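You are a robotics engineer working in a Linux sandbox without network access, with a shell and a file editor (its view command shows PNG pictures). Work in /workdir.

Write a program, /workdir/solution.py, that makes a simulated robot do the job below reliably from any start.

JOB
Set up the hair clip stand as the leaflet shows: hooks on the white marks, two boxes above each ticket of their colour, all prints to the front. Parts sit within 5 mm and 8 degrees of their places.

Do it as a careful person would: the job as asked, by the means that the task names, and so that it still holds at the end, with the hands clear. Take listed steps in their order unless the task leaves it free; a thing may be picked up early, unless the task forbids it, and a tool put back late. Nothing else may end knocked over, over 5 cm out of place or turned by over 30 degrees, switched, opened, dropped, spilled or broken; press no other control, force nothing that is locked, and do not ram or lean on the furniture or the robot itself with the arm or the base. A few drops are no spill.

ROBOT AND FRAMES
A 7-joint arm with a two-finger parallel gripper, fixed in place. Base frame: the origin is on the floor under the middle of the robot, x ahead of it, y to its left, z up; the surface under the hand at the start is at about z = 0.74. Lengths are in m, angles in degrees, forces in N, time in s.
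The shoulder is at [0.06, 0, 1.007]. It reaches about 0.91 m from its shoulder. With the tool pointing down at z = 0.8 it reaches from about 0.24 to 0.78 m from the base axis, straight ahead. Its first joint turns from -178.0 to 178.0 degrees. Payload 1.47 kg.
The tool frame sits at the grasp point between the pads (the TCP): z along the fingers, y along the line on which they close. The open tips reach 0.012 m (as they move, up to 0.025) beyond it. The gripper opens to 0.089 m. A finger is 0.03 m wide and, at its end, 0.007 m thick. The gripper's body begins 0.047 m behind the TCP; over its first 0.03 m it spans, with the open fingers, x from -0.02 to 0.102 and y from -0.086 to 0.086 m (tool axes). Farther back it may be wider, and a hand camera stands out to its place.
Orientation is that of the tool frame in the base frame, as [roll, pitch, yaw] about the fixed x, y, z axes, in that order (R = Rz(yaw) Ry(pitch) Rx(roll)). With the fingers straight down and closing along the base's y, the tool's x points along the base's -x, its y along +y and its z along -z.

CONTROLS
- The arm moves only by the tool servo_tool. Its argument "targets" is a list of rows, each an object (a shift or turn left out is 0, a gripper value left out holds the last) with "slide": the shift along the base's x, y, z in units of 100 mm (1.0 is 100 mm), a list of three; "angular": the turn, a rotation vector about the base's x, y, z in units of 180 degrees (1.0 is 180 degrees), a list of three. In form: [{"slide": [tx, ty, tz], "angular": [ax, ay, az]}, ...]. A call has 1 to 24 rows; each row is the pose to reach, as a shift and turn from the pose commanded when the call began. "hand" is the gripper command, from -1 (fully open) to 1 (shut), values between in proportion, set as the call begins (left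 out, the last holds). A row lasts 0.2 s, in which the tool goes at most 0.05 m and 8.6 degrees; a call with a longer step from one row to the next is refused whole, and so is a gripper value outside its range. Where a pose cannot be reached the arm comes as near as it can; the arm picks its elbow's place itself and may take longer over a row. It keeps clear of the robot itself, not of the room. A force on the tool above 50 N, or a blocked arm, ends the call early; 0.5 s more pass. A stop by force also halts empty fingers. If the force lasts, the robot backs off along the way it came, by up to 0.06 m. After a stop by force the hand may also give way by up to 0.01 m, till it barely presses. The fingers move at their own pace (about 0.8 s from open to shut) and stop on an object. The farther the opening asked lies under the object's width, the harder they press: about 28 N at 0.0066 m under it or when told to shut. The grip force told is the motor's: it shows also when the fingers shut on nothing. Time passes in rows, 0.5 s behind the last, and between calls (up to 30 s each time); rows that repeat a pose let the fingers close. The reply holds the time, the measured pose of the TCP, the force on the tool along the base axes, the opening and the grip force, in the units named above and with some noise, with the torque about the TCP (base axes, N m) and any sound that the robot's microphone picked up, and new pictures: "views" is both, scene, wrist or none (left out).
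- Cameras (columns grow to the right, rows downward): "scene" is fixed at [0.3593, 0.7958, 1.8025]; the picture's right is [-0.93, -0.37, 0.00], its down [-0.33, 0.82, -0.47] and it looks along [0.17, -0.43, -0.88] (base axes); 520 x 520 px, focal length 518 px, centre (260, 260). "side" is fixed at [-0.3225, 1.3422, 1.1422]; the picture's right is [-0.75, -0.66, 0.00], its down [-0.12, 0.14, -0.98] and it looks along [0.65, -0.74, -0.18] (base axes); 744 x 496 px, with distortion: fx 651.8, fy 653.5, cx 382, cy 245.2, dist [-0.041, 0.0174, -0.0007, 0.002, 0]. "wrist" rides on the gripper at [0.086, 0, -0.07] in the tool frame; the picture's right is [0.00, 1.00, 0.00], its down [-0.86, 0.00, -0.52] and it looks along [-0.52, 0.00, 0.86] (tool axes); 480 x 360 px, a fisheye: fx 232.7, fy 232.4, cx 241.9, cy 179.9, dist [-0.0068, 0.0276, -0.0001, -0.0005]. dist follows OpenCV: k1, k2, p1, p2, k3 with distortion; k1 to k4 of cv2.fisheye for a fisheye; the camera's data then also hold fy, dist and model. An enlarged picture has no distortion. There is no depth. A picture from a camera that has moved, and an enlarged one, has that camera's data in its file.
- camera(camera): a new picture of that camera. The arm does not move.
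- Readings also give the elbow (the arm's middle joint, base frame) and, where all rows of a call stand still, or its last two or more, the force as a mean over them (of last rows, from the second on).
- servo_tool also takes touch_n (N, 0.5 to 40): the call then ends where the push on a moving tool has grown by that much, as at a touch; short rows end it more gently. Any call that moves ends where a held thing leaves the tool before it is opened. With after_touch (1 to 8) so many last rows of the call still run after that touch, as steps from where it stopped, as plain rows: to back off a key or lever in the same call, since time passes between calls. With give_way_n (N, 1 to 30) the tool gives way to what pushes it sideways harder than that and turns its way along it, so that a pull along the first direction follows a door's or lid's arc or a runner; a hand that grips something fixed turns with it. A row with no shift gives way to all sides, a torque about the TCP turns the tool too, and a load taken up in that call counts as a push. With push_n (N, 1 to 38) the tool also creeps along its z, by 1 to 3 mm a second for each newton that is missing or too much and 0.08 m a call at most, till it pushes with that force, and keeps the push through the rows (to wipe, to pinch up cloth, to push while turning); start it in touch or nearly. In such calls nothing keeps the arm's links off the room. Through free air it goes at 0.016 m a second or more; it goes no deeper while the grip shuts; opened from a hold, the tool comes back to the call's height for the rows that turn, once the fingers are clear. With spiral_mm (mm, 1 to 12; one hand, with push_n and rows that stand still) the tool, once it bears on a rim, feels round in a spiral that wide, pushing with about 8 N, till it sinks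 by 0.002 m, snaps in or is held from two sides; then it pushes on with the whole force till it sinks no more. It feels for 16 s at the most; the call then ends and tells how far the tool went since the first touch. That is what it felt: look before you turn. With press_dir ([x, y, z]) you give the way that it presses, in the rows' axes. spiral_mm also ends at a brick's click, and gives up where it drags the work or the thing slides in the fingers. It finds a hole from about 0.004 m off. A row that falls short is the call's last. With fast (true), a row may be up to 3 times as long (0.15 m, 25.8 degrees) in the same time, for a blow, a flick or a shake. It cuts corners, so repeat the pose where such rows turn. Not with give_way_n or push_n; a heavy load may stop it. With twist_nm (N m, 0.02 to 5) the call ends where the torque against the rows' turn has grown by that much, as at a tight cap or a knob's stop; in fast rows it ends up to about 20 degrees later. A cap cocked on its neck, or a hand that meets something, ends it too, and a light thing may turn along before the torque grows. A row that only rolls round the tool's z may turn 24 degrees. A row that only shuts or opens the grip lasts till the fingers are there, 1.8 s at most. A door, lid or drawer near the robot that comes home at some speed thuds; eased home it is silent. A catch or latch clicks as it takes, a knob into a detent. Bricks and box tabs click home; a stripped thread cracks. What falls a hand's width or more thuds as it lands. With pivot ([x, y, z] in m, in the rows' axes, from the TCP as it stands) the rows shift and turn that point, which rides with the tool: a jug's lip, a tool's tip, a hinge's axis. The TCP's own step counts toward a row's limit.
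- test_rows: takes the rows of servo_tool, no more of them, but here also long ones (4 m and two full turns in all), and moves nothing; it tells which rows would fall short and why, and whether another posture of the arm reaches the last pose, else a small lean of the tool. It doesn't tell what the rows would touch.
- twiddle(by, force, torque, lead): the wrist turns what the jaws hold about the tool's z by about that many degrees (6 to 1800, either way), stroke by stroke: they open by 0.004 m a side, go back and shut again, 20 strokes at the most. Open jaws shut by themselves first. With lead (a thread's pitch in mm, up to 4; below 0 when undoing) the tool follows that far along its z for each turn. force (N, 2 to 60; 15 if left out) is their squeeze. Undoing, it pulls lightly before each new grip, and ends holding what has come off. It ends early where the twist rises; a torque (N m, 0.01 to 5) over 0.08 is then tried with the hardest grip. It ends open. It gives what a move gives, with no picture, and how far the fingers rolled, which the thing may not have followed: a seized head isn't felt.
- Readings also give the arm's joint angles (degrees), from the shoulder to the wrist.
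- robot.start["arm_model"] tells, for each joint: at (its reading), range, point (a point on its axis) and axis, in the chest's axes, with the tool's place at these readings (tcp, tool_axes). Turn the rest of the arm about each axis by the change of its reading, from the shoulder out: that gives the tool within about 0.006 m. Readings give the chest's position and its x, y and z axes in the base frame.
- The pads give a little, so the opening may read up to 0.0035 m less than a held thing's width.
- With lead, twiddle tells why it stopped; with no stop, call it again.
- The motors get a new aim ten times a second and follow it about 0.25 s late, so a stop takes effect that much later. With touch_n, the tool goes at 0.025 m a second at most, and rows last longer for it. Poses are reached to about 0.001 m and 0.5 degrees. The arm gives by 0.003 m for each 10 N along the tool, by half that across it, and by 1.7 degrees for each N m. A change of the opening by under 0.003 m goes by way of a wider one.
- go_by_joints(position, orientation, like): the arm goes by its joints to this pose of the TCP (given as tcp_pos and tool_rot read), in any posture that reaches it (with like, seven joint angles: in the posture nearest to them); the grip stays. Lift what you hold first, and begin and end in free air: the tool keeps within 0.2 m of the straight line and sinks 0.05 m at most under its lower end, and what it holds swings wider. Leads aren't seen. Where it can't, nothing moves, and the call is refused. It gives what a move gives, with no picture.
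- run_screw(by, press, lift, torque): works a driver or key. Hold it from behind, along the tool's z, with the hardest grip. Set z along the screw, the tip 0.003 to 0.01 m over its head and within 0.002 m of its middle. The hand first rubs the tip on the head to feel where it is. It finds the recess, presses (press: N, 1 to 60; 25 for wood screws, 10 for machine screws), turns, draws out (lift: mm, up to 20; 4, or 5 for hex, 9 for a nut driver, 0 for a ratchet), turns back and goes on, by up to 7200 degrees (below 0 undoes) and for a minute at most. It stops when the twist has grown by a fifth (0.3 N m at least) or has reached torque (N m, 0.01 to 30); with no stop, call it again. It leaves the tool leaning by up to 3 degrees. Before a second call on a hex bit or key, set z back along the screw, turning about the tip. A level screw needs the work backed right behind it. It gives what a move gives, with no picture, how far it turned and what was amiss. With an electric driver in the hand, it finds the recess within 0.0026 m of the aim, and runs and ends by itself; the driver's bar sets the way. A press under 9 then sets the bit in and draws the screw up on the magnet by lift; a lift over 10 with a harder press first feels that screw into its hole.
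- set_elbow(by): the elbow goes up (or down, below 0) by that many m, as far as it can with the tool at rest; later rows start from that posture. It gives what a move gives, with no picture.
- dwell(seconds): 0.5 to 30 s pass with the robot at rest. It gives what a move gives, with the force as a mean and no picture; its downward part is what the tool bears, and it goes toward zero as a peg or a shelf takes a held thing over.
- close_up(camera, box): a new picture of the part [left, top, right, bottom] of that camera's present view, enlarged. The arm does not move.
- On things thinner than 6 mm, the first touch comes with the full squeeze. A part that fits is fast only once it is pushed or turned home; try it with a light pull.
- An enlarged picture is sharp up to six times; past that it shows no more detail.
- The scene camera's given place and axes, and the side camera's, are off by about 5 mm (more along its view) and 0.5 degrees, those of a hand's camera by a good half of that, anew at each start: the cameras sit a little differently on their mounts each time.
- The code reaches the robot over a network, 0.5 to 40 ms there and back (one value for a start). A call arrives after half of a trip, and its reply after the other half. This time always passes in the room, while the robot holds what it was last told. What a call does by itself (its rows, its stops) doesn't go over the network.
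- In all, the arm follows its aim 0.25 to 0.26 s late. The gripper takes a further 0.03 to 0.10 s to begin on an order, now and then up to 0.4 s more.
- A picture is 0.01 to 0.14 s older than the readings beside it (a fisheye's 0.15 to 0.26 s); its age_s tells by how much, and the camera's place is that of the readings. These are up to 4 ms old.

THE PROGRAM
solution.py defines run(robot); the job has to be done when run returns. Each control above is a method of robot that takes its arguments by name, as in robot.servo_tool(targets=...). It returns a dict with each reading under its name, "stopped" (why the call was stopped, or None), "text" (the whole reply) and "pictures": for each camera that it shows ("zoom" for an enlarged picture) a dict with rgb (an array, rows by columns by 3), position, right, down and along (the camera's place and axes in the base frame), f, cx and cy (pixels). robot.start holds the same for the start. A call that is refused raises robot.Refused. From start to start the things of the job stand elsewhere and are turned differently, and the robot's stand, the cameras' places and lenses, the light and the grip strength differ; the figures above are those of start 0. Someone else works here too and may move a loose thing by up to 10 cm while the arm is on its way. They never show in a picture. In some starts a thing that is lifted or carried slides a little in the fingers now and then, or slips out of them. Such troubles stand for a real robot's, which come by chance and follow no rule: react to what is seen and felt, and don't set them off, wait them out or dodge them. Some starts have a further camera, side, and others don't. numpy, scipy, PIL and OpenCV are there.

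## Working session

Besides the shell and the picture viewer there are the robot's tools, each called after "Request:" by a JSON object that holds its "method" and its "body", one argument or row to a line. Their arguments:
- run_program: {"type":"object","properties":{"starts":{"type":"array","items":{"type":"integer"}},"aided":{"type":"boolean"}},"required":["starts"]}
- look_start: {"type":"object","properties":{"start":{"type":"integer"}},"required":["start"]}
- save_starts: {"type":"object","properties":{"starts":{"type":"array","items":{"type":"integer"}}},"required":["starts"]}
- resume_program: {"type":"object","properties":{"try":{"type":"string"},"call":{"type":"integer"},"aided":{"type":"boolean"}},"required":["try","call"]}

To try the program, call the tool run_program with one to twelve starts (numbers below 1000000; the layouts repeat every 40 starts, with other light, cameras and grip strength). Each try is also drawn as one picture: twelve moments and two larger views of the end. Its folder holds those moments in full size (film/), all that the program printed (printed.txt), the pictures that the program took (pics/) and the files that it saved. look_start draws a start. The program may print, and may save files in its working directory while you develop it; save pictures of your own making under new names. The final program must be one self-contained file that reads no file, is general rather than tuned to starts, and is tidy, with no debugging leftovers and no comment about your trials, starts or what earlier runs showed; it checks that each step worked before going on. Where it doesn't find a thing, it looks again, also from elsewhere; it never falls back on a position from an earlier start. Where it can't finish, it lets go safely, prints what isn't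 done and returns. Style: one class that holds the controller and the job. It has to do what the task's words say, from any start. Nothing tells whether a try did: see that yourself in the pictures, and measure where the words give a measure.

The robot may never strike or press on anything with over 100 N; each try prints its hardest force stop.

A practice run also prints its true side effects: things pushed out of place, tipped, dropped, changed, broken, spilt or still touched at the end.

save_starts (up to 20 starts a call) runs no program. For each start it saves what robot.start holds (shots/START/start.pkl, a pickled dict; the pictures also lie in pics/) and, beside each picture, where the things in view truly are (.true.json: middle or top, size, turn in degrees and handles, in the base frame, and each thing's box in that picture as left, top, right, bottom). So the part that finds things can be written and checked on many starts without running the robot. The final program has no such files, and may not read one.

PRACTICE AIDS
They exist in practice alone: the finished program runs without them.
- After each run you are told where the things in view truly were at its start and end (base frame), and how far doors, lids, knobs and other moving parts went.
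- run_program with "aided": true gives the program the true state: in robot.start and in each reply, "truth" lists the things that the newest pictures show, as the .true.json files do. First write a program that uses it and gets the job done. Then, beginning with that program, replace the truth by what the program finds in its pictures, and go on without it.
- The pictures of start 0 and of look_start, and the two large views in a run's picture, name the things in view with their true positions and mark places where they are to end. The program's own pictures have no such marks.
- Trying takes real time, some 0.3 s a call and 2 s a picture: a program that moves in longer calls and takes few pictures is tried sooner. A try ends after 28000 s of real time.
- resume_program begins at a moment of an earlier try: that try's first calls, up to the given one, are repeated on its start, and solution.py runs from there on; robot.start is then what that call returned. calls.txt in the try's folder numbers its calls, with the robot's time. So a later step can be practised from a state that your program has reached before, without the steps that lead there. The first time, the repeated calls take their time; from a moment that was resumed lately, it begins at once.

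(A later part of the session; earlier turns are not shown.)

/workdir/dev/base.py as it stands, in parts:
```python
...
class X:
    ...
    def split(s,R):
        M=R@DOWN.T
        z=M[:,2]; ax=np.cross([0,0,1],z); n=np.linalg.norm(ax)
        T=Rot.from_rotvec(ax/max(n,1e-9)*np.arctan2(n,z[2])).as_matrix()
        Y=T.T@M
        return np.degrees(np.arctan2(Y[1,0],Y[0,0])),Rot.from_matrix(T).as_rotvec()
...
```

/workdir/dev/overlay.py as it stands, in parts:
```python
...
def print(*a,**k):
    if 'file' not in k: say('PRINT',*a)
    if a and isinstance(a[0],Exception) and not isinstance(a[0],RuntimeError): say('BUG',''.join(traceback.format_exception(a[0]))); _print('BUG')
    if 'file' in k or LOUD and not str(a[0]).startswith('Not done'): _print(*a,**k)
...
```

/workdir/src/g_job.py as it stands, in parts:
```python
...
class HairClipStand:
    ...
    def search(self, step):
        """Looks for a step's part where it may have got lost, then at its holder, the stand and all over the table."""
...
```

```bash
cd /workdir; grep -h "found \(hook\|box\|bar\|sign\)[ /]" runs/02[0-9]_*/trace.txt | grep -v holder | python3 -c "
import sys,re,collections
import numpy as np
D=collections.defaultdict(list)
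for l in sys.stdin:
    m=re.search(r'found (\w+).* s=([\d.]+)/(\d+) c=([\d.]+) v (\d+)(.*)',l)
    if not m or int(m[5])==0: continue
    e=re.search(r'ERR \[(.*?)\]',m[6]); err=np.linalg.norm([float(x) for x in e[1].split()]) if e else -1
    D[m[1]].append((int(m[3]),float(m[2]),float(m[4]),round(err)))
for k,v in D.items():
    print(k,len(v),sorted(v)[:14])
    print('   wrong',[x for x in sorted(v) if x[3]>12][:20])
"; grep -n "fallen" runs/02[89]*/trace.txt | cut -c1-190
```

```text
box 324 [(86, 0.63, 0.97, 20), (86, 0.67, 0.97, 20), (91, 0.75, 0.85, 1), (101, 0.64, 0.95, 20), (101, 0.65, 0.96, 20), (113, 0.77, 0.55, 3), (119, 0.85, 0.7, 1), (130, 0.87, 0.83, 2), (146, 0.73, 0.91, 3), (147, 0.85, 0.76, 2), (148, 0.86, 0.76, 2), (151, 0.73, 0.77, 1), (151, 0.89, 0.75, 1), (155, 0.85, 0.76, 1)]
   wrong [(86, 0.63, 0.97, 20), (86, 0.67, 0.97, 20), (101, 0.64, 0.95, 20), (101, 0.65, 0.96, 20)]
sign 32 [(191, 0.99, 0.81, 1), (194, 0.96, 0.83, 1), (198, 0.91, 0.8, 1), (198, 0.92, 0.82, 1), (198, 0.92, 0.84, 1), (199, 0.93, 0.86, 2), (199, 0.96, 0.79, 1), (203, 0.97, 0.79, 1), (203, 0.98, 0.77, 1), (203, 1.0, 0.79, 1), (204, 0.98, 0.81, 1), (204, 0.99, 0.81, 1), (204, 1.0, 0.78, 1), (205, 0.97, 0.81, 1)]
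   wrong []
hook 139 [(18, 0.94, 0.65, 256), (23, 0.87, 0.55, 493), (28, 1.0, 0.65, 405), (74, 0.84, 0.65, 25), (88, 0.77, 0.53, 24), (146, 0.97, 0.95, 1), (152, 0.89, 0.94, 2), (181, 0.87, 1.04, 3), (211, 0.75, 1.08, 2), (217, 0.79, 1.07, 1), (220, 0.86, 1.12, 2), (221, 0.81, 1.07, 2), (225, 0.79, 1.08, 1), (226, 0.86, 1.13, 2)]
   wrong [(18, 0.94, 0.65, 256), (23, 0.87, 0.55, 493), (28, 1.0, 0.65, 405), (74, 0.84, 0.65, 25), (88, 0.77, 0.53, 24)]
bar 9 [(500, 0.87, 0.53, 3), (503, 0.92, 0.53, 1), (657, 0.86, 0.84, 1), (689, 0.86, 0.96, 2), (702, 0.87, 0.82, 2), (706, 0.88, 0.81, 1), (714, 0.88, 0.94, 1), (853, 0.9, 0.87, 1), (904, 0.7, 0.73, 5)]
   wrong []
runs/028_start2/trace.txt:82:[218] fallen hook [ 492.4 -289.8  909.6] [-56.5   9.7 -35.5] s=0.59/219 c=0.71 ERR [ -10.9 -246.7 -124.9] y-36 t1 v 50 3
runs/028_start2/trace.txt:84:[238] fallen no hook v 50 7
runs/028_start2/trace.txt:88:[257] fallen hook [ 791.7 -186.1  861.8] [-40.8  39.4 130.7] s=0.56/253 c=0.61 ERR [-116.5  -41.5  -10.5] y-36 t1 v 57 3
runs/028_start2/trace.txt:90:[279] fallen no hook v 57 7
runs/028_start2/trace.txt:92:[298] fallen hook [ 121.4 -332.3  754.8] [179.9   0.4  81.5] s=0.81/355 c=0.69 ERR [1.7 0.1 0.2] y82 t180 v 64 3
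runs/028_start2/trace.txt:94:[318] fallen hook [ 121.  -332.9  755.4] [-179.2   -0.6   82.1] s=0.80/877 c=0.69 ERR [ 1.1 -0.1 -0.4] y82 t180 v 64 7
runs/028_start2/trace.txt:106:[371] fallen hook [476.7  31.3 751.1] [  49.7   73.2 -171.4] s=0.66/316 c=0.82 ERR [2.5 0.8 1.5] y-134 t90 v 73 3
runs/028_start2/trace.txt:108:[392] fallen hook [477.6  31.9 753.2] [-136.6   89.2    4.2] s=0.79/804 c=0.61 ERR [-0.2  0.2  1.7] y-134 t90 v 73 7
runs/028_start2/trace.txt:166:[545] fallen box/purple [ 175.5 -388.   798.2] [41.7 87.1 79.6] s=0.49/273 c=0.60 ERR [ 2.8  1.5 -2.1] y-140 t36 v 107 3
runs/028_start2/trace.txt:168:[564] fallen box/purple [ 168.5 -394.9  814.6] [  -2.2  -63.6 -137.2] s=0.48/1084 c=0.64 ERR [17.3 -1.2 -4.4] y-140 t36 v 107 7
runs/028_start2/trace.txt:180:[583] fallen no box v 114 3
runs/028_start2/trace.txt:182:[602] fallen no box v 114 7
runs/028_start2/trace.txt:193:[618] fallen no box v 121 3
runs/028_start2/trace.txt:195:[634] fallen no box v 121 7
runs/028_start2/trace.txt:204:[651] fallen no box v 128 3
runs/028_start2/trace.txt:206:[672] fallen no box v 128 7
runs/028_start2/trace.txt:219:[684] fallen box/pink [ 282.2 -532.4  823.5] [ -20.2   -6.5 -135.9] s=0.60/284 c=0.58 ERR [ 1.4 -9.2 28.1] y-140 t0 v 135 3
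runs/028_start2/trace.txt:220:[684] fallen box/purple [ 275.2 -520.2  848.4] [ 14.2 -39.5 -74.8] s=0.64/295 c=0.43 ERR [24.1 11.2 49.4] y-140 t0 v 135 3
runs/028_start2/trace.txt:223:[705] fallen no box v 135 7
runs/028_start2/trace.txt:235:[720] fallen no box v 142 3
runs/028_start2/trace.txt:237:[740] fallen no box v 142 7
runs/028_start2/trace.txt:249:[752] fallen no box v 149 3
runs/028_start2/trace.txt:251:[770] fallen no box v 149 7
runs/028_start2/trace.txt:258:[783] fallen no box v 156 3
runs/028_start2/trace.txt:260:[801] fallen no box v 156 7
runs/028_start2/trace.txt:267:[812] fallen no box v 163 3
runs/028_start2/trace.txt:269:[828] fallen no box v 163 7
runs/028_start2/trace.txt:300:[886] fallen box/purple [ 177.7 -387.   822.4] [ 160.7   16.2 -146.7] s=0.51/296 c=0.74 ERR [ -6.3   7.7 -19. ] y-140 t36 v 180 3
runs/028_start2/trace.txt:302:[905] fallen box/purple [ 166.3 -393.1  815.8] [  -9.4  -64.4 -132.4] s=0.46/1093 c=0.68 ERR [18.4 -4.5 -4.9] y-140 t36 v 180 7
runs/028_start2/trace.txt:312:[924] fallen no box v 187 3
runs/028_start2/trace.txt:314:[943] fallen no box v 187 7
runs/028_start2/trace.txt:344:[999] fallen box/purple [ 163.5 -400.5  806.1] [   3.5  -72.9 -141.3] s=0.45/533 c=0.74 ERR [ 10.5  -0.3 -16.8] y-140 t36 v 203 3
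runs/028_start2/trace.txt:346:[1017] fallen no box v 203 7
runs/028_start2/trace.txt:356:[1036] fallen no box v 210 3
runs/028_start2/trace.txt:358:[1054] fallen no box v 210 7
runs/028_start2/trace.txt:388:[1111] fallen no box v 226 3
runs/028_start2/trace.txt:390:[1129] fallen no box v 226 7
runs/028_start2/trace.txt:400:[1148] fallen box/purple [ 550.8 -310.3  827.9] [-57.4 -83.  103.9] s=0.47/276 c=0.34 ERR [-24.3  -9.6 -29.2] y56 t1 v 233 3
runs/028_start2/trace.txt:402:[1166] fallen no box v 233 7
runs/028_start2/trace.txt:433:[1222] fallen no box v 249 3
runs/028_start2/trace.txt:435:[1240] fallen no box v 249 7
runs/028_start2/trace.txt:445:[1259] fallen no box v 256 3
runs/028_start2/trace.txt:447:[1277] fallen no box v 256 7
runs/028_start2/trace.txt:489:[1363] fallen sign [ 283.  -459.9  771.9] [91.7  7.4 49.9] s=0.91/245 c=0.66 ERR [-0.7  0.8 -0.8] y50 t89 v 278 3
runs/028_start2/trace.txt:491:[1383] fallen sign [ 283.1 -459.7  771.7] [ -91.5   -7.7 -130.1] s=0.85/533 c=0.95 ERR [ 0.4 -0.6 -0.9] y50 t89 v 278 7
runs/028_start2/trace.txt:526:[1432] fallen no sign v 291 3
runs/028_start2/trace.txt:528:[1450] fallen no sign v 291 7
runs/028_start2/trace.txt:531:[1468] fallen sign [ 264.4 -506.6  883.2] [ -94.8   45.7 -120.1] s=0.50/149 c=0.43 ERR [ -53.2 -102.2  -17. ] y57 t85 v 298 3
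runs/028_start2/trace.txt:533:[1486] fallen sign [ 273.4 -474.9  804. ] [ -28.8   -8.5 -122.9] s=0.45/596 c=0.54 ERR [ 10.1 -28.5  18.4] y57 t85 v 298 7
runs/028_start2/trace.txt:535:[1504] fallen sign [ 571.1 -332.7  782.8] [-159.6    1.8 -124.1] s=0.51/250 c=0.38 ERR [-278.8 -141.8   51.5] y57 t85 v 305 3
runs/028_start2/trace.txt:537:[1524] fallen sign [ 552.7 -340.2  776.5] [94.8 -0.1 55.3] s=0.48/520 c=0.53 ERR [263.5  14.6 136.4] y57 t85 v 305 7
runs/028_start2/trace.txt:540:[1541] fallen sign [ 289.  -454.9  805.5] [  62.9  -15.2 -127.4] s=0.52/198 c=0.43 ERR [-9.4 25.2 30.2] y57 t85 v 312 3
runs/028_start2/trace.txt:542:[1560] fallen no sign v 312 7
runs/028_start2/trace.txt:544:[1577] fallen sign [ 516.  -172.3  882.7] [-94.9 -86.4 150. ] s=0.68/176 c=0.30 ERR [ 106.8  -17.2 -381.4] y57 t85 v 319 3
runs/028_start2/trace.txt:546:[1595] fallen no sign v 319 7
runs/028_start2/trace.txt:549:[1610] fallen sign [ 242.4 -483.7  913. ] [-109.1   44.   -63.4] s=0.49/101 c=0.37 ERR [-109.5  -69.4  -71.3] y57 t85 v 326 3
runs/028_start2/trace.txt:551:[1628] fallen no sign v 326 7
runs/028_start2/trace.txt:553:[1643] fallen sign [ 374.  -352.3  755.9] [100.3  -5.1  49.3] s=0.51/154 c=0.41 ERR [148.8 -33.2 -13.2] y57 t85 v 333 3
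runs/028_start2/trace.txt:555:[1663] fallen sign [ 282.2 -471.8  795.2] [-133.4    7.1   56.2] s=0.50/466 c=0.54 ERR [ -1.2 -23.3  -7.7] y57 t85 v 333 7
runs/028_start2/trace.txt:557:[1678] fallen sign [ 553.5 -343.4  796.5] [  87.1   -2.1 -124.3] s=0.61/228 c=0.38 ERR [-259.5   39.9 -139.5] y57 t85 v 340 3
runs/028_start2/trace.txt:559:[1696] fallen no sign v 340 7
runs/028_start2/trace.txt:561:[1711] fallen sign [ 549.3 -334.8  777.1] [95.4 -5.3 54.2] s=0.61/203 c=0.37 ERR [267.8  -9.  127.3] y57 t85 v 347 3
runs/028_start2/trace.txt:563:[1730] fallen no sign v 347 7
runs/028_start2/trace.txt:565:[1746] fallen sign [ 624.5 -221.5  885.7] [ -48.3  -83.9 -163.3] s=0.58/123 c=0.27 ERR [  70.2 -402.1  155.8] y57 t85 v 354 3
runs/028_start2/trace.txt:567:[1766] fallen no sign v 354 7
runs/028_start2/trace.txt:569:[1779] fallen no sign v 361 3
runs/028_start2/trace.txt:571:[1795] fallen no sign v 361 7
runs/028_start2/trace.txt:577:[1819] fallen no sign v 372 3
runs/028_start2/trace.txt:579:[1837] fallen no sign v 372 7
runs/028_start2/trace.txt:582:[1854] fallen sign [ 274.8 -516.5  885.7] [ -97.5   46.  -129.4] s=0.64/151 c=0.46 ERR [ -54.2 -106.8   -1.8] y57 t85 v 379 3
runs/028_start2/trace.txt:584:[1873] fallen no sign v 379 7
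runs/028_start2/trace.txt:586:[1890] fallen sign [ 280.1 -469.6  798.7] [-140.8    5.9   55. ] s=0.58/170 c=0.37 ERR [ -0.6 -26.7 -11.4] y57 t85 v 386 3
runs/028_start2/trace.txt:588:[1909] fallen no sign v 386 7
runs/028_start2/trace.txt:591:[1927] fallen sign [ 311.9 -625.8  831.8] [  4.3   8.9 128.2] s=0.52/181 c=0.44 ERR [-136.4   76.3   32.5] y57 t85 v 393 3
runs/028_start2/trace.txt:593:[1947] fallen no sign v 393 7
runs/028_start2/trace.txt:595:[1964] fallen sign [ 541.8 -315.1  777.8] [ 143.2   -2.7 -128.8] s=0.54/132 c=0.26 ERR [-285.   -63.8  -70.7] y57 t85 v 400 3
runs/028_start2/trace.txt:597:[1984] fallen no sign v 400 7
runs/028_start2/trace.txt:600:[1999] fallen sign [ 218.6 -543.4  918.2] [-113.3  -59.5  144.3] s=0.47/92 c=0.38 ERR [135.5 -88.6  64.1] y57 t85 v 407 3
runs/028_start2/trace.txt:602:[2018] fallen no sign v 407 7
runs/028_start2/trace.txt:604:[2033] fallen sign [ 323.  -438.6  876.1] [-178.6    9.8  -98.7] s=0.45/102 c=0.38 ERR [-61.7 -28.7 -93.3] y57 t85 v 414 3
runs/028_start2/trace.txt:606:[2051] fallen sign [ 261.5 -503.6  804.8] [-136.9    7.9   56.8] s=0.52/515 c=0.49 ERR [-40.2 -25.7 -12.3] y57 t85 v 414 7
runs/028_start2/trace.txt:608:[2066] fallen sign [ 553.  -344.   795.9] [-86.1   0.6  55.4] s=0.61/225 c=0.42 ERR [ 260.2  -35.  -137.8] y57 t85 v 421 3
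runs/028_start2/trace.txt:610:[2085] fallen no sign v 421 7
runs/028_start2/trace.txt:612:[2100] fallen sign [ 568.9 -363.6  802.4] [-3.6 -4.8 55.2] s=0.53/222 c=0.31 ERR [ 255.6 -163.1   -2.2] y57 t85 v 428 3
runs/028_start2/trace.txt:614:[2118] fallen no sign v 428 7
runs/028_start2/trace.txt:616:[2134] fallen sign [897.3 -80.  802.3] [-23.7  -5.8  44.5] s=0.49/282 c=0.36 ERR [ 712.1 -112.3  -95.6] y57 t85 v 435 3
runs/028_start2/trace.txt:618:[2152] fallen no sign v 435 7
runs/028_start2/trace.txt:620:[2167] fallen no sign v 442 3
runs/028_start2/trace.txt:622:[2183] fallen no sign v 442 7
runs/028_start20/trace.txt:86:[199] fallen hook [503.  451.2 786.2] [10.6 -0.5 -7.1] s=0.79/316 c=0.96 ERR [-0.1  0.2  0.1] y-7 t12 v 48 3
runs/028_start20/trace.txt:88:[221] fallen hook [502.8 451.  786.6] [11.  -0.5 -7.1] s=0.78/780 c=0.96 ERR [-0.2  0.1  0.6] y-7 t12 v 48 7
runs/028_start20/trace.txt:179:[397] fallen box/purple [409.6  17.4 747.4] [  89.7    0.8 -166.4] s=0.89/445 c=0.59 ERR [ 0.5 -0.5 -0.5] y14 t90 v 90 3
runs/028_start20/trace.txt:181:[419] fallen box/purple [409.7  17.4 747.6] [  89.9    0.5 -166.3] s=0.90/1082 c=0.63 ERR [ 0.4 -0.4 -0.5] y14 t90 v 90 7
runs/028_start20/trace.txt:208:[470] fallen box/purple [640.2   8.4 746.8] [ -89.9    0.6 -167.1] s=0.88/555 c=0.88 ERR [0.9 1.2 0.4] y-167 t90 v 99 3
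runs/028_start20/trace.txt:210:[490] fallen box/purple [640.3   8.3 747.5] [ -90.1   -0.1 -167. ] s=0.87/1296 c=0.88 ERR [0.9 0.5 0.5] y-167 t90 v 99 7
runs/028_start20/trace.txt:259:[590] fallen sign [366.6 147.  746.8] [-96.2   0.2  80.7] s=0.89/188 c=0.76 ERR [-0.1  1.2  0.5] y81 t97 v 126 3
runs/028_start20/trace.txt:261:[610] fallen sign [366.6 146.8 747.3] [-96.9  -0.3  80.7] s=0.88/513 c=0.82 ERR [-0.2  0.7  0.4] y81 t97 v 126 7
runs/028_start20/trace.txt:274:[648] fallen sign [362.9 154.7 741.5] [-90.4   0.5  83.2] s=0.93/280 c=0.96 ERR [-0.3  0.5  0.1] y83 t90 v 133 3
runs/028_start20/trace.txt:276:[668] fallen sign [362.7 154.6 741.7] [-90.7   0.3  83.2] s=0.91/597 c=0.96 ERR [-0.4  0.3  0.3] y83 t90 v 133 7
runs/028_start20/trace.txt:289:[702] fallen sign [350.7 175.7 741.9] [-90.5   0.1  83.2] s=0.97/287 c=1.07 ERR [-0.3  0.1  0.3] y83 t90 v 140 3
runs/028_start20/trace.txt:291:[724] fallen sign [350.7 175.9 742.1] [-90.8   0.2  83.1] s=0.92/639 c=1.07 ERR [-0.2 -0.1  0.3] y83 t90 v 140 7
runs/028_start20/trace.txt:308:[770] fallen sign [ 461.7 -231.6  761.7] [ -90.3   -0.2 -133. ] s=0.91/296 c=1.16 ERR [0.6 0.3 0.2] y-133 t90 v 149 3
runs/028_start20/trace.txt:312:[788] fallen sign [ 461.6 -231.9  761.9] [  90.2   -0.1 -133. ] s=0.86/713 c=1.30 ERR [ 0.9 -0.1 -0.3] y-133 t90 v 149 7
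runs/028_start20/trace.txt:329:[845] fallen sign [ 460.4 -232.9  761.8] [-90.    0.2  47.2] s=0.89/297 c=1.21 ERR [-1.1  0.2 -0.2] y47 t90 v 158 3
runs/028_start20/trace.txt:331:[863] fallen sign [ 460.4 -233.1  761.9] [89.7  0.1 47.2] s=0.88/714 c=1.25 ERR [-1.2 -0.1  0.4] y47 t90 v 158 7
runs/028_start20/trace.txt:351:[915] fallen sign [ 461.5 -230.9  761.7] [-90.1  -0.1  47.1] s=0.91/272 c=1.24 ERR [-1.   0.3 -0.2] y47 t90 v 171 3
runs/028_start20/trace.txt:353:[933] fallen sign [ 461.7 -230.7  761.9] [90.2  0.1 47.1] s=0.88/736 c=1.30 ERR [-0.7 -0.1  0.2] y47 t90 v 171 7
runs/028_start20/trace.txt:366:[972] fallen sign [ 460.9 -232.3  761.9] [-90.    0.1  47.2] s=0.92/310 c=1.28 ERR [-0.3  0.1 -0.1] y47 t90 v 180 3
runs/028_start20/trace.txt:368:[990] fallen sign [ 460.9 -232.5  762. ] [ -89.8   -0.1 -132.8] s=0.86/729 c=1.31 ERR [ 0.4 -0.   0.3] y47 t90 v 180 7
runs/028_start20/trace.txt:382:[1027] fallen sign [ 462.3 -232.4  761.7] [ -90.3    0.1 -133. ] s=0.90/298 c=1.14 ERR [ 0.8  0.3 -0.2] y47 t90 v 189 3
runs/028_start20/trace.txt:384:[1045] fallen sign [ 462.6 -232.2  761.9] [ -90.    -0.1 -132.9] s=0.86/716 c=1.33 ERR [ 0.4  0.1 -0.1] y47 t90 v 189 7
runs/028_start20/trace.txt:399:[1093] fallen sign [ 462.1 -234.8  762. ] [ -90.4   -0.1 -132.5] s=0.92/297 c=1.14 ERR [0.6 0.  0.6] y-133 t90 v 198 3
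runs/028_start20/trace.txt:401:[1112] fallen sign [ 462.1 -234.8  762. ] [  89.7   -0.1 -132.5] s=0.89/741 c=1.29 ERR [ 0.6  0.  -0.6] y-133 t90 v 198 7
runs/028_start20/trace.txt:415:[1167] fallen sign [ 461.  -234.7  761.8] [-90.    0.   47.2] s=0.92/297 c=1.24 ERR [-1.2  0.2  0.3] y47 t90 v 207 3
runs/028_start20/trace.txt:417:[1186] fallen sign [ 461.1 -234.8  762. ] [  90.2   -0.1 -132.8] s=0.86/740 c=1.27 ERR [ 1.2 -0.   0.1] y47 t90 v 207 7
runs/028_start24/trace.txt:139:[380] fallen sign [ 603.5 -172.9  759.1] [-78.4   4.6 -16.2] s=0.95/263 c=0.73 ERR [-1.5 -0.  -0.3] y164 t78 v 89 3
runs/028_start24/trace.txt:141:[399] fallen sign [ 603.7 -172.8  759.3] [-78.8   4.7 -16.2] s=0.91/612 c=0.73 ERR [-1.3 -0.2 -0.2] y164 t78 v 89 7
runs/028_start24/trace.txt:154:[434] fallen sign [ 675.1 -199.4  742. ] [-90.7   0.2 -14.8] s=0.97/227 c=0.66 ERR [-0.8  0.  -0.6] y165 t90 v 96 3
runs/028_start24/trace.txt:156:[457] fallen sign [ 675.  -199.3  742. ] [-90.6   0.1 -14.9] s=0.93/502 c=0.66 ERR [-0.9  0.  -0.5] y165 t90 v 96 7
runs/028_start24/trace.txt:169:[487] fallen sign [ 688.4 -149.1  938.7] [ -5.6 -53.5 -81. ] s=0.56/88 c=0.36 ERR [137.6 -14.3 144. ] y164 t90 v 103 3
runs/028_start24/trace.txt:171:[506] fallen sign [ 693.  -183.   741.9] [ 90.1   0.  -15.9] s=0.97/651 c=0.53 ERR [-1.  -0.1  0.3] y164 t90 v 103 7
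runs/028_start24/trace.txt:187:[548] fallen sign [ 588.7 -227.3  762. ] [90.   0.1 43. ] s=0.96/259 c=0.49 ERR [-1.2 -0.  -0.6] y-137 t90 v 112 3
< truncated lines 131-291 >
... v 439 3
runs/028_start7/trace.txt:822:[2236] fallen sign [542.3 295.7 864.8] [128.6 -51.4  36.1] s=0.46/304 c=0.35 ERR [16.2 -1.7 51.4] y69 t82 v 439 7
runs/028_start7/trace.txt:824:[2251] fallen no sign v 446 3
runs/028_start7/trace.txt:826:[2270] fallen no sign v 446 7
runs/028_start7/trace.txt:828:[2285] fallen no sign v 453 3
runs/028_start7/trace.txt:830:[2306] fallen no sign v 453 7
runs/028_start7/trace.txt:832:[2320] fallen sign [614.2 229.4 767.6] [  4.8  -1.5 173.7] s=0.76/116 c=0.37 ERR [-134.5   53.8 -106.9] y69 t82 v 460 3
runs/028_start7/trace.txt:835:[2342] fallen sign [613.8 228.8 769.8] [  6.    0.2 173.9] s=0.51/281 c=0.37 ERR [-152.    51.3 -107.6] y87 t91 v 460 7
runs/028_start7/trace.txt:837:[2359] fallen no sign v 467 3
runs/028_start7/trace.txt:839:[2380] fallen no sign v 467 7
runs/028_start7/trace.txt:841:[2396] fallen no sign v 474 3
runs/028_start7/trace.txt:843:[2415] fallen sign [519.3 258.8 814.4] [-91.1 -25.8 -95.3] s=0.67/295 c=0.20 ERR [14.3 68.8 55.8] y87 t91 v 474 7
runs/028_start7/trace.txt:849:[2444] fallen sign [606.7 254.9 774.6] [ 99.9  -2.2 173.2] s=0.50/173 c=0.45 ERR [-146.5  -95.5  -19.2] y87 t91 v 485 3
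runs/028_start7/trace.txt:851:[2467] fallen sign [596.6 239.1 803.2] [ 27.4   0.2 174.5] s=0.48/453 c=0.52 ERR [-133.3   17.7  -86.1] y87 t91 v 485 7
runs/028_start7/trace.txt:854:[2484] fallen sign [637.5 -14.4 931.4] [-98.5 -79.2  -5.5] s=0.54/137 c=0.39 ERR [  96.4  226.5 -273.4] y87 t91 v 492 3
runs/028_start7/trace.txt:856:[2505] fallen no sign v 492 7
runs/028_start7/trace.txt:859:[2521] fallen sign [566.1   8.3 938.5] [-78.  -62.  159.8] s=0.48/90 c=0.32 ERR [ -31.6 -147.5  283.6] y87 t91 v 499 3
runs/028_start7/trace.txt:861:[2539] fallen sign [581.  251.6 793.5] [ 66.2  -2.4 177.2] s=0.51/453 c=0.48 ERR [-117.8  -46.3  -74.8] y87 t91 v 499 7
runs/028_start7/trace.txt:863:[2556] fallen sign [578.4 258.8 780.8] [ 90.6   4.8 172.5] s=0.51/193 c=0.63 ERR [-106.8  -99.9  -32.5] y87 t91 v 506 3
runs/028_start7/trace.txt:865:[2576] fallen no sign v 506 7
runs/028_start7/trace.txt:867:[2595] fallen no sign v 513 3
runs/028_start7/trace.txt:869:[2614] fallen no sign v 513 7
runs/028_start7/trace.txt:871:[2632] fallen no sign v 520 3
runs/028_start7/trace.txt:873:[2651] fallen no sign v 520 7
runs/028_start7/trace.txt:875:[2665] fallen sign [ 869.5 -226.3  774.2] [ 21.4  -0.7 -75.6] s=0.46/182 c=0.42 ERR [ 614.9  199.2 -190.6] y87 t91 v 527 3
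runs/028_start7/trace.txt:877:[2681] fallen no sign v 527 7
runs/028_start7/trace.txt:879:[2694] fallen sign [610.4 235.2 806.3] [ 22.5   3.8 175.6] s=0.64/199 c=0.44 ERR [-141.8   27.7  -91.9] y87 t91 v 534 3
runs/028_start7/trace.txt:881:[2713] fallen no sign v 534 7
runs/028_start7/trace.txt:883:[2730] fallen sign [691.1 585.8 798.5] [-176.1    3.   -96.9] s=0.62/320 c=0.41 ERR [-299.3 -180.6  100.5] y87 t91 v 541 3
runs/028_start7/trace.txt:885:[2748] fallen sign [691.2 586.6 795.8] [-176.6    3.1  -96.7] s=0.50/714 c=0.41 ERR [-299.2 -182.   102.8] y87 t91 v 541 7
runs/028_start7/trace.txt:887:[2762] fallen sign [671.1 561.8 815.1] [ 37.2   1.7 -86.2] s=0.46/153 c=0.30 ERR [-239.2  135.7 -182.3] y87 t91 v 548 3
runs/028_start7/trace.txt:889:[2784] fallen no sign v 548 7
runs/028_start7/trace.txt:895:[2813] fallen sign [602.7 235.6 784.5] [ 15.3   1.8 175.1] s=0.63/175 c=0.49 ERR [-136.5   33.7 -103.4] y87 t91 v 559 3
runs/028_start7/trace.txt:897:[2833] fallen no sign v 559 7
runs/028_start7/trace.txt:900:[2850] fallen sign [630.4  93.5 826.4] [-1.5 -0.3 80.7] s=0.51/153 c=0.40 ERR [-184.9 -192.5  -48.7] y87 t91 v 566 3
runs/028_start7/trace.txt:902:[2870] fallen no sign v 566 7
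runs/028_start7/trace.txt:905:[2886] fallen sign [599.9 244.9 793.4] [-81.1   9.8   3.3] s=0.49/192 c=0.42 ERR [138.4  43.4 -77.3] y87 t91 v 573 3
runs/028_start7/trace.txt:907:[2904] fallen sign [572.3 259.  788.3] [ 69.4   0.9 173.5] s=0.46/488 c=0.44 ERR [-106.8  -66.4  -63.3] y87 t91 v 573 7
runs/028_start7/trace.txt:909:[2920] fallen sign [592.6 256.7 786.4] [-99.6   5.5  -6.8] s=0.56/241 c=0.48 ERR [136.2  76.8 -22.7] y87 t91 v 580 3
runs/028_start7/trace.txt:911:[2941] fallen sign [588.9 240.  803. ] [ 28.4   0.1 174.5] s=0.51/497 c=0.48 ERR [-125.7   16.   -86.2] y87 t91 v 580 7
runs/028_start7/trace.txt:913:[2960] fallen sign [496.9 314.5 904.1] [143.3 -66.7  55.5] s=0.60/101 c=0.28 ERR [39.1 10.8 16.9] y87 t91 v 587 3
runs/028_start7/trace.txt:915:[2978] fallen no sign v 587 7
runs/028_start7/trace.txt:917:[2993] fallen sign [834.  -96.4 765.8] [-147.9    1.2  -73.9] s=0.49/169 c=0.35 ERR [ 490.9 -151.8  207.3] y87 t91 v 594 3
runs/028_start7/trace.txt:919:[3013] fallen no sign v 594 7
runs/028_start7/trace.txt:921:[3028] fallen sign [570.6  13.1 895.7] [-79.2 -47.1 -19.7] s=0.54/82 c=0.33 ERR [ 150.6   78.5 -261.6] y87 t91 v 601 3
runs/028_start7/trace.txt:923:[3045] fallen no sign v 601 7
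runs/028_start7/trace.txt:925:[3060] fallen sign [611.2 234.1 783.6] [  9.8   4.3 173.9] s=0.56/149 c=0.41 ERR [-142.1   39.7 -106.7] y87 t91 v 608 3
runs/028_start7/trace.txt:927:[3081] fallen sign [611.  232.8 786.5] [ 10.2   4.8 174.9] s=0.46/343 c=0.41 ERR [-140.4   43.3 -106. ] y87 t91 v 608 7
runs/028_start7/trace.txt:929:[3097] fallen sign [686.4 570.  824.9] [-175.5   -2.2  -97.4] s=0.52/316 c=0.44 ERR [-290.2 -178.6   49.2] y87 t91 v 615 3
runs/028_start7/trace.txt:931:[3116] fallen no sign v 615 7
runs/028_start7/trace.txt:933:[3131] fallen no sign v 622 3
runs/028_start7/trace.txt:935:[3150] fallen sign [527.2 253.4 803.4] [-94.7 -20.9 -95.7] s=0.58/316 c=0.21 ERR [20.4 74.6 69.6] y87 t91 v 622 7
runs/029_start0/trace.txt:66:[163] fallen hook [608.1 234.4 802.2] [-112.3    1.    21.5] s=0.57/244 c=0.62 ERR [ -2.4 -61.8  31.5] y-154 t166 v 33 3
runs/029_start0/trace.txt:68:[186] fallen hook [632.1 181.7 772.9] [-11.9  -0.3  26.8] s=0.57/639 c=0.91 ERR [ 1.  -8.4 14.5] y-154 t166 v 33 7
runs/029_start0/trace.txt:72:[205] fallen hook [512.4 507.3 773.7] [  3.5   2.9 168.8] s=0.55/264 c=0.72 ERR [ -0.8 -79.8   5.5] y-11 t1 v 40 3
runs/029_start0/trace.txt:74:[230] fallen hook [512.3 507.5 775.4] [ -0.1   1.5 168.4] s=0.50/565 c=0.72 ERR [ -0.3 -80.2   2.3] y-11 t1 v 40 7
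runs/029_start0/trace.txt:78:[253] fallen no hook v 47 3
runs/029_start0/trace.txt:81:[272] fallen hook [ 459.7 -278.4  846.2] [-130.8   41.4  -74.3] s=0.52/374 c=0.24 ERR [ 242.2  -62.8 -435.5] y-154 t166 v 47 7
runs/029_start0/trace.txt:83:[290] fallen hook [ 371.4 -268.7  838.7] [-47.5   0.2 -76.3] s=0.60/180 c=0.38 ERR [ 380.8 -302.8 -207.6] y-154 t166 v 54 3
runs/029_start0/trace.txt:85:[309] fallen no hook v 54 7
runs/029_start0/trace.txt:126:[433] fallen box/purple [ 506.3 -113.   788.6] [-1.5 15.9 79.5] s=0.54/380 c=0.77 ERR [-4.9 -2.4 -7.1] y-98 t0 v 81 3
runs/029_start0/trace.txt:128:[454] fallen box/purple [ 500.7 -105.2  830.5] [167.7  -1.1  82. ] s=0.50/678 c=0.67 ERR [  0.9   3.4 -36.6] y-98 t0 v 81 7
runs/029_start0/trace.txt:140:[473] fallen no box v 88 3
runs/029_start0/trace.txt:142:[494] fallen no box v 88 7
runs/029_start0/trace.txt:153:[511] fallen no box v 95 3
runs/029_start0/trace.txt:155:[528] fallen no box v 95 7
runs/029_start0/trace.txt:170:[542] fallen box/purple [ 509.8 -108.8  822.1] [172.9  13.6 -94.1] s=0.46/247 c=0.58 ERR [ -4.2  -1.5 -28.3] y-98 t0 v 102 3
runs/029_start0/trace.txt:172:[563] fallen no box v 102 7
runs/029_start0/trace.txt:184:[583] fallen no box v 109 3
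runs/029_start0/trace.txt:186:[602] fallen no box v 109 7
runs/029_start0/trace.txt:196:[616] fallen no box v 116 3
runs/029_start0/trace.txt:198:[634] fallen no box v 116 7
runs/029_start0/trace.txt:208:[648] fallen no box v 123 3
runs/029_start0/trace.txt:210:[665] fallen no box v 123 7
runs/029_start0/trace.txt:228:[691] fallen box/purple [ 497.8 -107.1  833.4] [166.3  -8.6  79.6] s=0.49/290 c=0.73 ERR [  3.6   2.6 -39.8] y-98 t0 v 134 3
runs/029_start0/trace.txt:230:[710] fallen no box v 134 7
runs/029_start0/trace.txt:242:[729] fallen no box v 141 3
runs/029_start0/trace.txt:244:[750] fallen no box v 141 7
runs/029_start0/trace.txt:255:[768] fallen no box v 148 3
runs/029_start0/trace.txt:257:[785] fallen no box v 148 7
runs/029_start0/trace.txt:267:[804] fallen no box v 155 3
runs/029_start0/trace.txt:269:[823] fallen no box v 155 7
runs/029_start0/trace.txt:279:[838] fallen no box v 162 3
runs/029_start0/trace.txt:281:[856] fallen no box v 162 7
runs/029_start0/trace.txt:291:[872] fallen no box v 169 3
runs/029_start0/trace.txt:293:[888] fallen no box v 169 7
runs/029_start0/trace.txt:300:[901] fallen no box v 176 3
runs/029_start0/trace.txt:302:[920] fallen no box v 176 7
runs/029_start17/trace.txt:50:[121] fallen bar [394.9 439.5 776.2] [ -86.9   -9.8 -175. ] s=0.58/710 c=0.51 ERR [76.3  0.8 -0.1] y6 t84 v 21 3
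runs/029_start17/trace.txt:52:[140] fallen bar [394.6 439.1 775. ] [ -77.9   -8.8 -174.7] s=0.61/1470 c=0.51 ERR [76.5  0.6 -0.2] y6 t84 v 21 7
runs/029_start17/trace.txt:55:[157] fallen bar [470.  446.2 764.4] [  84.7   -8.3 -174.4] s=0.85/646 c=0.56 ERR [-0.   0.3  0.2] y6 t84 v 28 3
runs/029_start17/trace.txt:57:[173] fallen bar [470.  446.2 764.7] [  94.5   -8.4 -174.5] s=0.84/1559 c=0.56 ERR [0.1 0.7 0.2] y6 t84 v 28 7
runs/029_start17/trace.txt:137:[370] fallen box/purple [455.3 169.6 793.5] [ -0.3   0.  -18.8] s=0.74/523 c=1.01 ERR [0.1 0.7 3.5] y-19 t0 v 66 3
runs/029_start17/trace.txt:139:[389] fallen box/purple [455.  169.1 791.1] [ -0.1  -0.1 -19.1] s=0.73/1286 c=1.01 ERR [-0.   0.1  1.1] y-19 t0 v 66 7
runs/029_start17/trace.txt:189:[475] fallen box/purple [519.3 140.6 747.5] [89.6  0.8 42.1] s=0.88/409 c=0.83 ERR [ 0.6 -0.5 -0.2] y-138 t90 v 87 3
runs/029_start17/trace.txt:191:[494] fallen box/purple [519.4 140.6 747.9] [89.9  0.3 42.1] s=0.80/1085 c=0.83 ERR [ 0.7 -0.1 -0.2] y-138 t90 v 87 7
runs/029_start17/trace.txt:219:[535] fallen box/purple [449.5 140.4 747.5] [89.6  0.9 86.9] s=0.84/526 c=0.86 ERR [ 0.5 -0.5  0.4] y-93 t90 v 96 3
runs/029_start17/trace.txt:221:[554] fallen box/purple [449.4 140.4 748. ] [89.7  0.1 86.8] s=0.78/1252 c=0.86 ERR [ 0.4 -0.   0.4] y-93 t90 v 96 7
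runs/029_start23/trace.txt:16:[51] fallen box/pink [369.4 161.2 793.7] [  0.1  -0.2 -97.9] s=0.63/399 c=0.77 ERR [-0.1 -0.7 -0.3] y-98 t0 v 10 3
runs/029_start23/trace.txt:17:[51] fallen box/purple [325.5 167.3 793.6] [ -0.7   0.5 -97.2] s=0.63/326 c=0.63 ERR [-0.1 -1.5 -0.4] y-98 t0 v 10 3
runs/029_start23/trace.txt:55:[146] fallen bar [517.3 571.1 773.4] [-126.6  -10.5 -176.4] s=0.52/807 c=0.76 ERR [ 9.4 -3.  -0.6] y-176 t90 v 25 3
runs/029_start23/trace.txt:57:[168] fallen bar [516.6 571.7 769.2] [-103.6  -11.  -176.3] s=0.61/1842 c=0.76 ERR [9.4 1.4 1.1] y-176 t90 v 25 7
runs/029_start23/trace.txt:60:[184] fallen bar [517.2 571.5 773.6] [-120.   -12.7 -177. ] s=0.48/686 c=0.62 ERR [ 9.7 -2.7 -0.4] y-176 t90 v 32 3
runs/029_start23/trace.txt:62:[204] fallen bar [516.9 571.4 771.3] [-114.8  -10.7 -176.5] s=0.53/1767 c=0.62 ERR [ 9.5 -0.9  0.7] y-176 t90 v 32 7
runs/029_start23/trace.txt:64:[222] fallen bar [525.3 573.1 767.8] [-101.7   10.4    3.5] s=0.81/740 c=0.56 ERR [-0.5  1.3  0.4] y-176 t90 v 39 3
runs/029_start23/trace.txt:66:[244] fallen bar [525.2 573.  768.2] [-100.1   10.9    3.8] s=0.75/1819 c=0.56 ERR [-0.6  0.9  0.2] y-176 t90 v 39 7
runs/029_start23/trace.txt:79:[282] fallen bar [494.8 562.6 775. ] [-105.6  -13.1 -178.9] s=0.52/710 c=0.65 ERR [22.7  0.1  0. ] y-179 t89 v 48 3
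runs/029_start23/trace.txt:81:[304] fallen bar [492.6 562.1 773.5] [-101.3  -12.1 -178.8] s=0.51/1776 c=0.65 ERR [24.6  1.6  0.7] y-179 t89 v 48 7
runs/029_start23/trace.txt:84:[320] fallen bar [516.3 562.2 771.3] [-116.6  -11.9 -179.1] s=0.60/697 c=0.65 ERR [ 0.9 -1.4  0.2] y-179 t89 v 55 3
runs/029_start23/trace.txt:86:[340] fallen bar [516.4 562.7 769.4] [-101.   -11.6 -178.9] s=0.69/1778 c=0.65 ERR [0.5 0.7 0.4] y-179 t89 v 55 7
runs/029_start23/trace.txt:115:[435] fallen hook [606.5 180.6 801.8] [ 22.7  47.  104.9] s=1.00/23 c=0.80 ERR [-97.6  -3.  -42.5] y-4 t11 v 76 3
runs/029_start23/trace.txt:118:[462] fallen hook [594.1 267.1 763.5] [30.6 -6.1 -6.3] s=0.47/585 c=0.71 ERR [ 0.8 -5.8  9.7] y-4 t11 v 76 7
runs/029_start23/trace.txt:122:[483] fallen hook [396.2 534.9 796.5] [-168.7  -17.6 -166.6] s=0.49/313 c=0.86 ERR [  4.7  -3.2 -23. ] y14 t1 v 83 3
runs/029_start23/trace.txt:124:[507] fallen no hook v 83 7
runs/029_start23/trace.txt:128:[531] fallen no hook v 90 3
runs/029_start23/trace.txt:131:[548] fallen no hook v 90 7
runs/029_start23/trace.txt:133:[565] fallen no hook v 97 3
runs/029_start23/trace.txt:135:[584] fallen no hook v 97 7
runs/029_start23/trace.txt:137:[606] fallen hook [582.1 286.7 807. ] [-112.4   28.7 -168.5] s=0.49/250 c=0.96 ERR [-14.1 -39.9 -29.4] y-4 t11 v 104 3
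runs/029_start23/trace.txt:142:[634] fallen no hook v 104 7
runs/029_start23/trace.txt:145:[656] fallen hook [319.7 598.6 796.2] [ -25.6    1.6 -164.3] s=0.55/146 c=0.61 ERR [ -1.4 -83.4 -14.3] y14 t1 v 111 3
runs/029_start23/trace.txt:147:[678] fallen hook [322.  600.  786.7] [ -14.7    1.6 -167.5] s=0.46/522 c=0.61 ERR [  0.8 -83.   -7.6] y14 t1 v 111 7
runs/029_start23/trace.txt:150:[699] fallen no hook v 118 3
runs/029_start23/trace.txt:152:[722] fallen no hook v 118 7
runs/029_start30/trace.txt:51:[124] fallen bar [341.7 385.1 760.7] [179.7  -0.  172.3] s=0.86/519 c=0.73 ERR [0.3 0.1 0.3] y-8 t0 v 21 3
runs/029_start30/trace.txt:53:[143] fallen bar [341.6 384.8 761.1] [-179.6   -0.3  172.3] s=0.85/1303 c=0.65 ERR [ 0.4 -0.2 -0.1] y-8 t0 v 21 7
runs/029_start30/trace.txt:127:[331] fallen box/purple [395.  325.3 758.3] [-90.    1.4 145.7] s=0.91/369 c=0.65 ERR [ 0.5 -0.3  1.1] y146 t90 v 64 3
runs/029_start30/trace.txt:129:[351] fallen box/purple [395.  325.4 758.2] [ 89.9  -0.5 -34.2] s=0.92/968 c=0.64 ERR [-0.5  0.2  1.1] y146 t90 v 64 7
runs/029_start30/trace.txt:203:[483] fallen box/purple [476.6 258.9 788.7] [  28.6    0.2 -153.8] s=0.75/429 c=0.79 ERR [0.4 0.3 0.7] y27 t28 v 88 3
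runs/029_start30/trace.txt:205:[503] fallen box/purple [476.7 258.8 788.9] [  28.4    0.2 -153.6] s=0.78/962 c=0.79 ERR [0.4 0.4 0.8] y27 t28 v 88 7
runs/029_start30/trace.txt:239:[551] fallen box/purple [455.3 239.8 749.4] [  87.7    1.5 -132.6] s=0.91/467 c=0.52 ERR [ 0.6 -0.6  0.4] y47 t88 v 97 3
runs/029_start30/trace.txt:241:[571] fallen box/purple [455.3 239.7 749.9] [  88.1    0.2 -132.6] s=0.86/1067 c=0.52 ERR [ 0.7 -0.1  0.3] y47 t88 v 97 7
runs/029_start30/trace.txt:265:[607] fallen box/purple [439.  233.2 747. ] [  87.6    2.1 -134.3] s=0.90/421 c=0.73 ERR [ 0.6 -1.   0.8] y46 t90 v 104 3
runs/029_start30/trace.txt:267:[627] fallen box/purple [439.  233.  748.3] [  89.8    0.4 -134.3] s=0.88/881 c=0.73 ERR [0.7 0.3 0.7] y46 t90 v 104 7
runs/029_start30/trace.txt:290:[677] fallen box/purple [370.  199.1 748. ] [ -89.2    0.3 -179.6] s=0.89/536 c=0.87 ERR [ 0.  -0.  -0.1] y-179 t90 v 113 3
runs/029_start30/trace.txt:292:[697] fallen box/purple [369.8 199.2 748.2] [ -89.9   -0.1 -179.6] s=0.87/1273 c=0.87 ERR [ 0.2 -0.2 -0.2] y-179 t90 v 113 7
```

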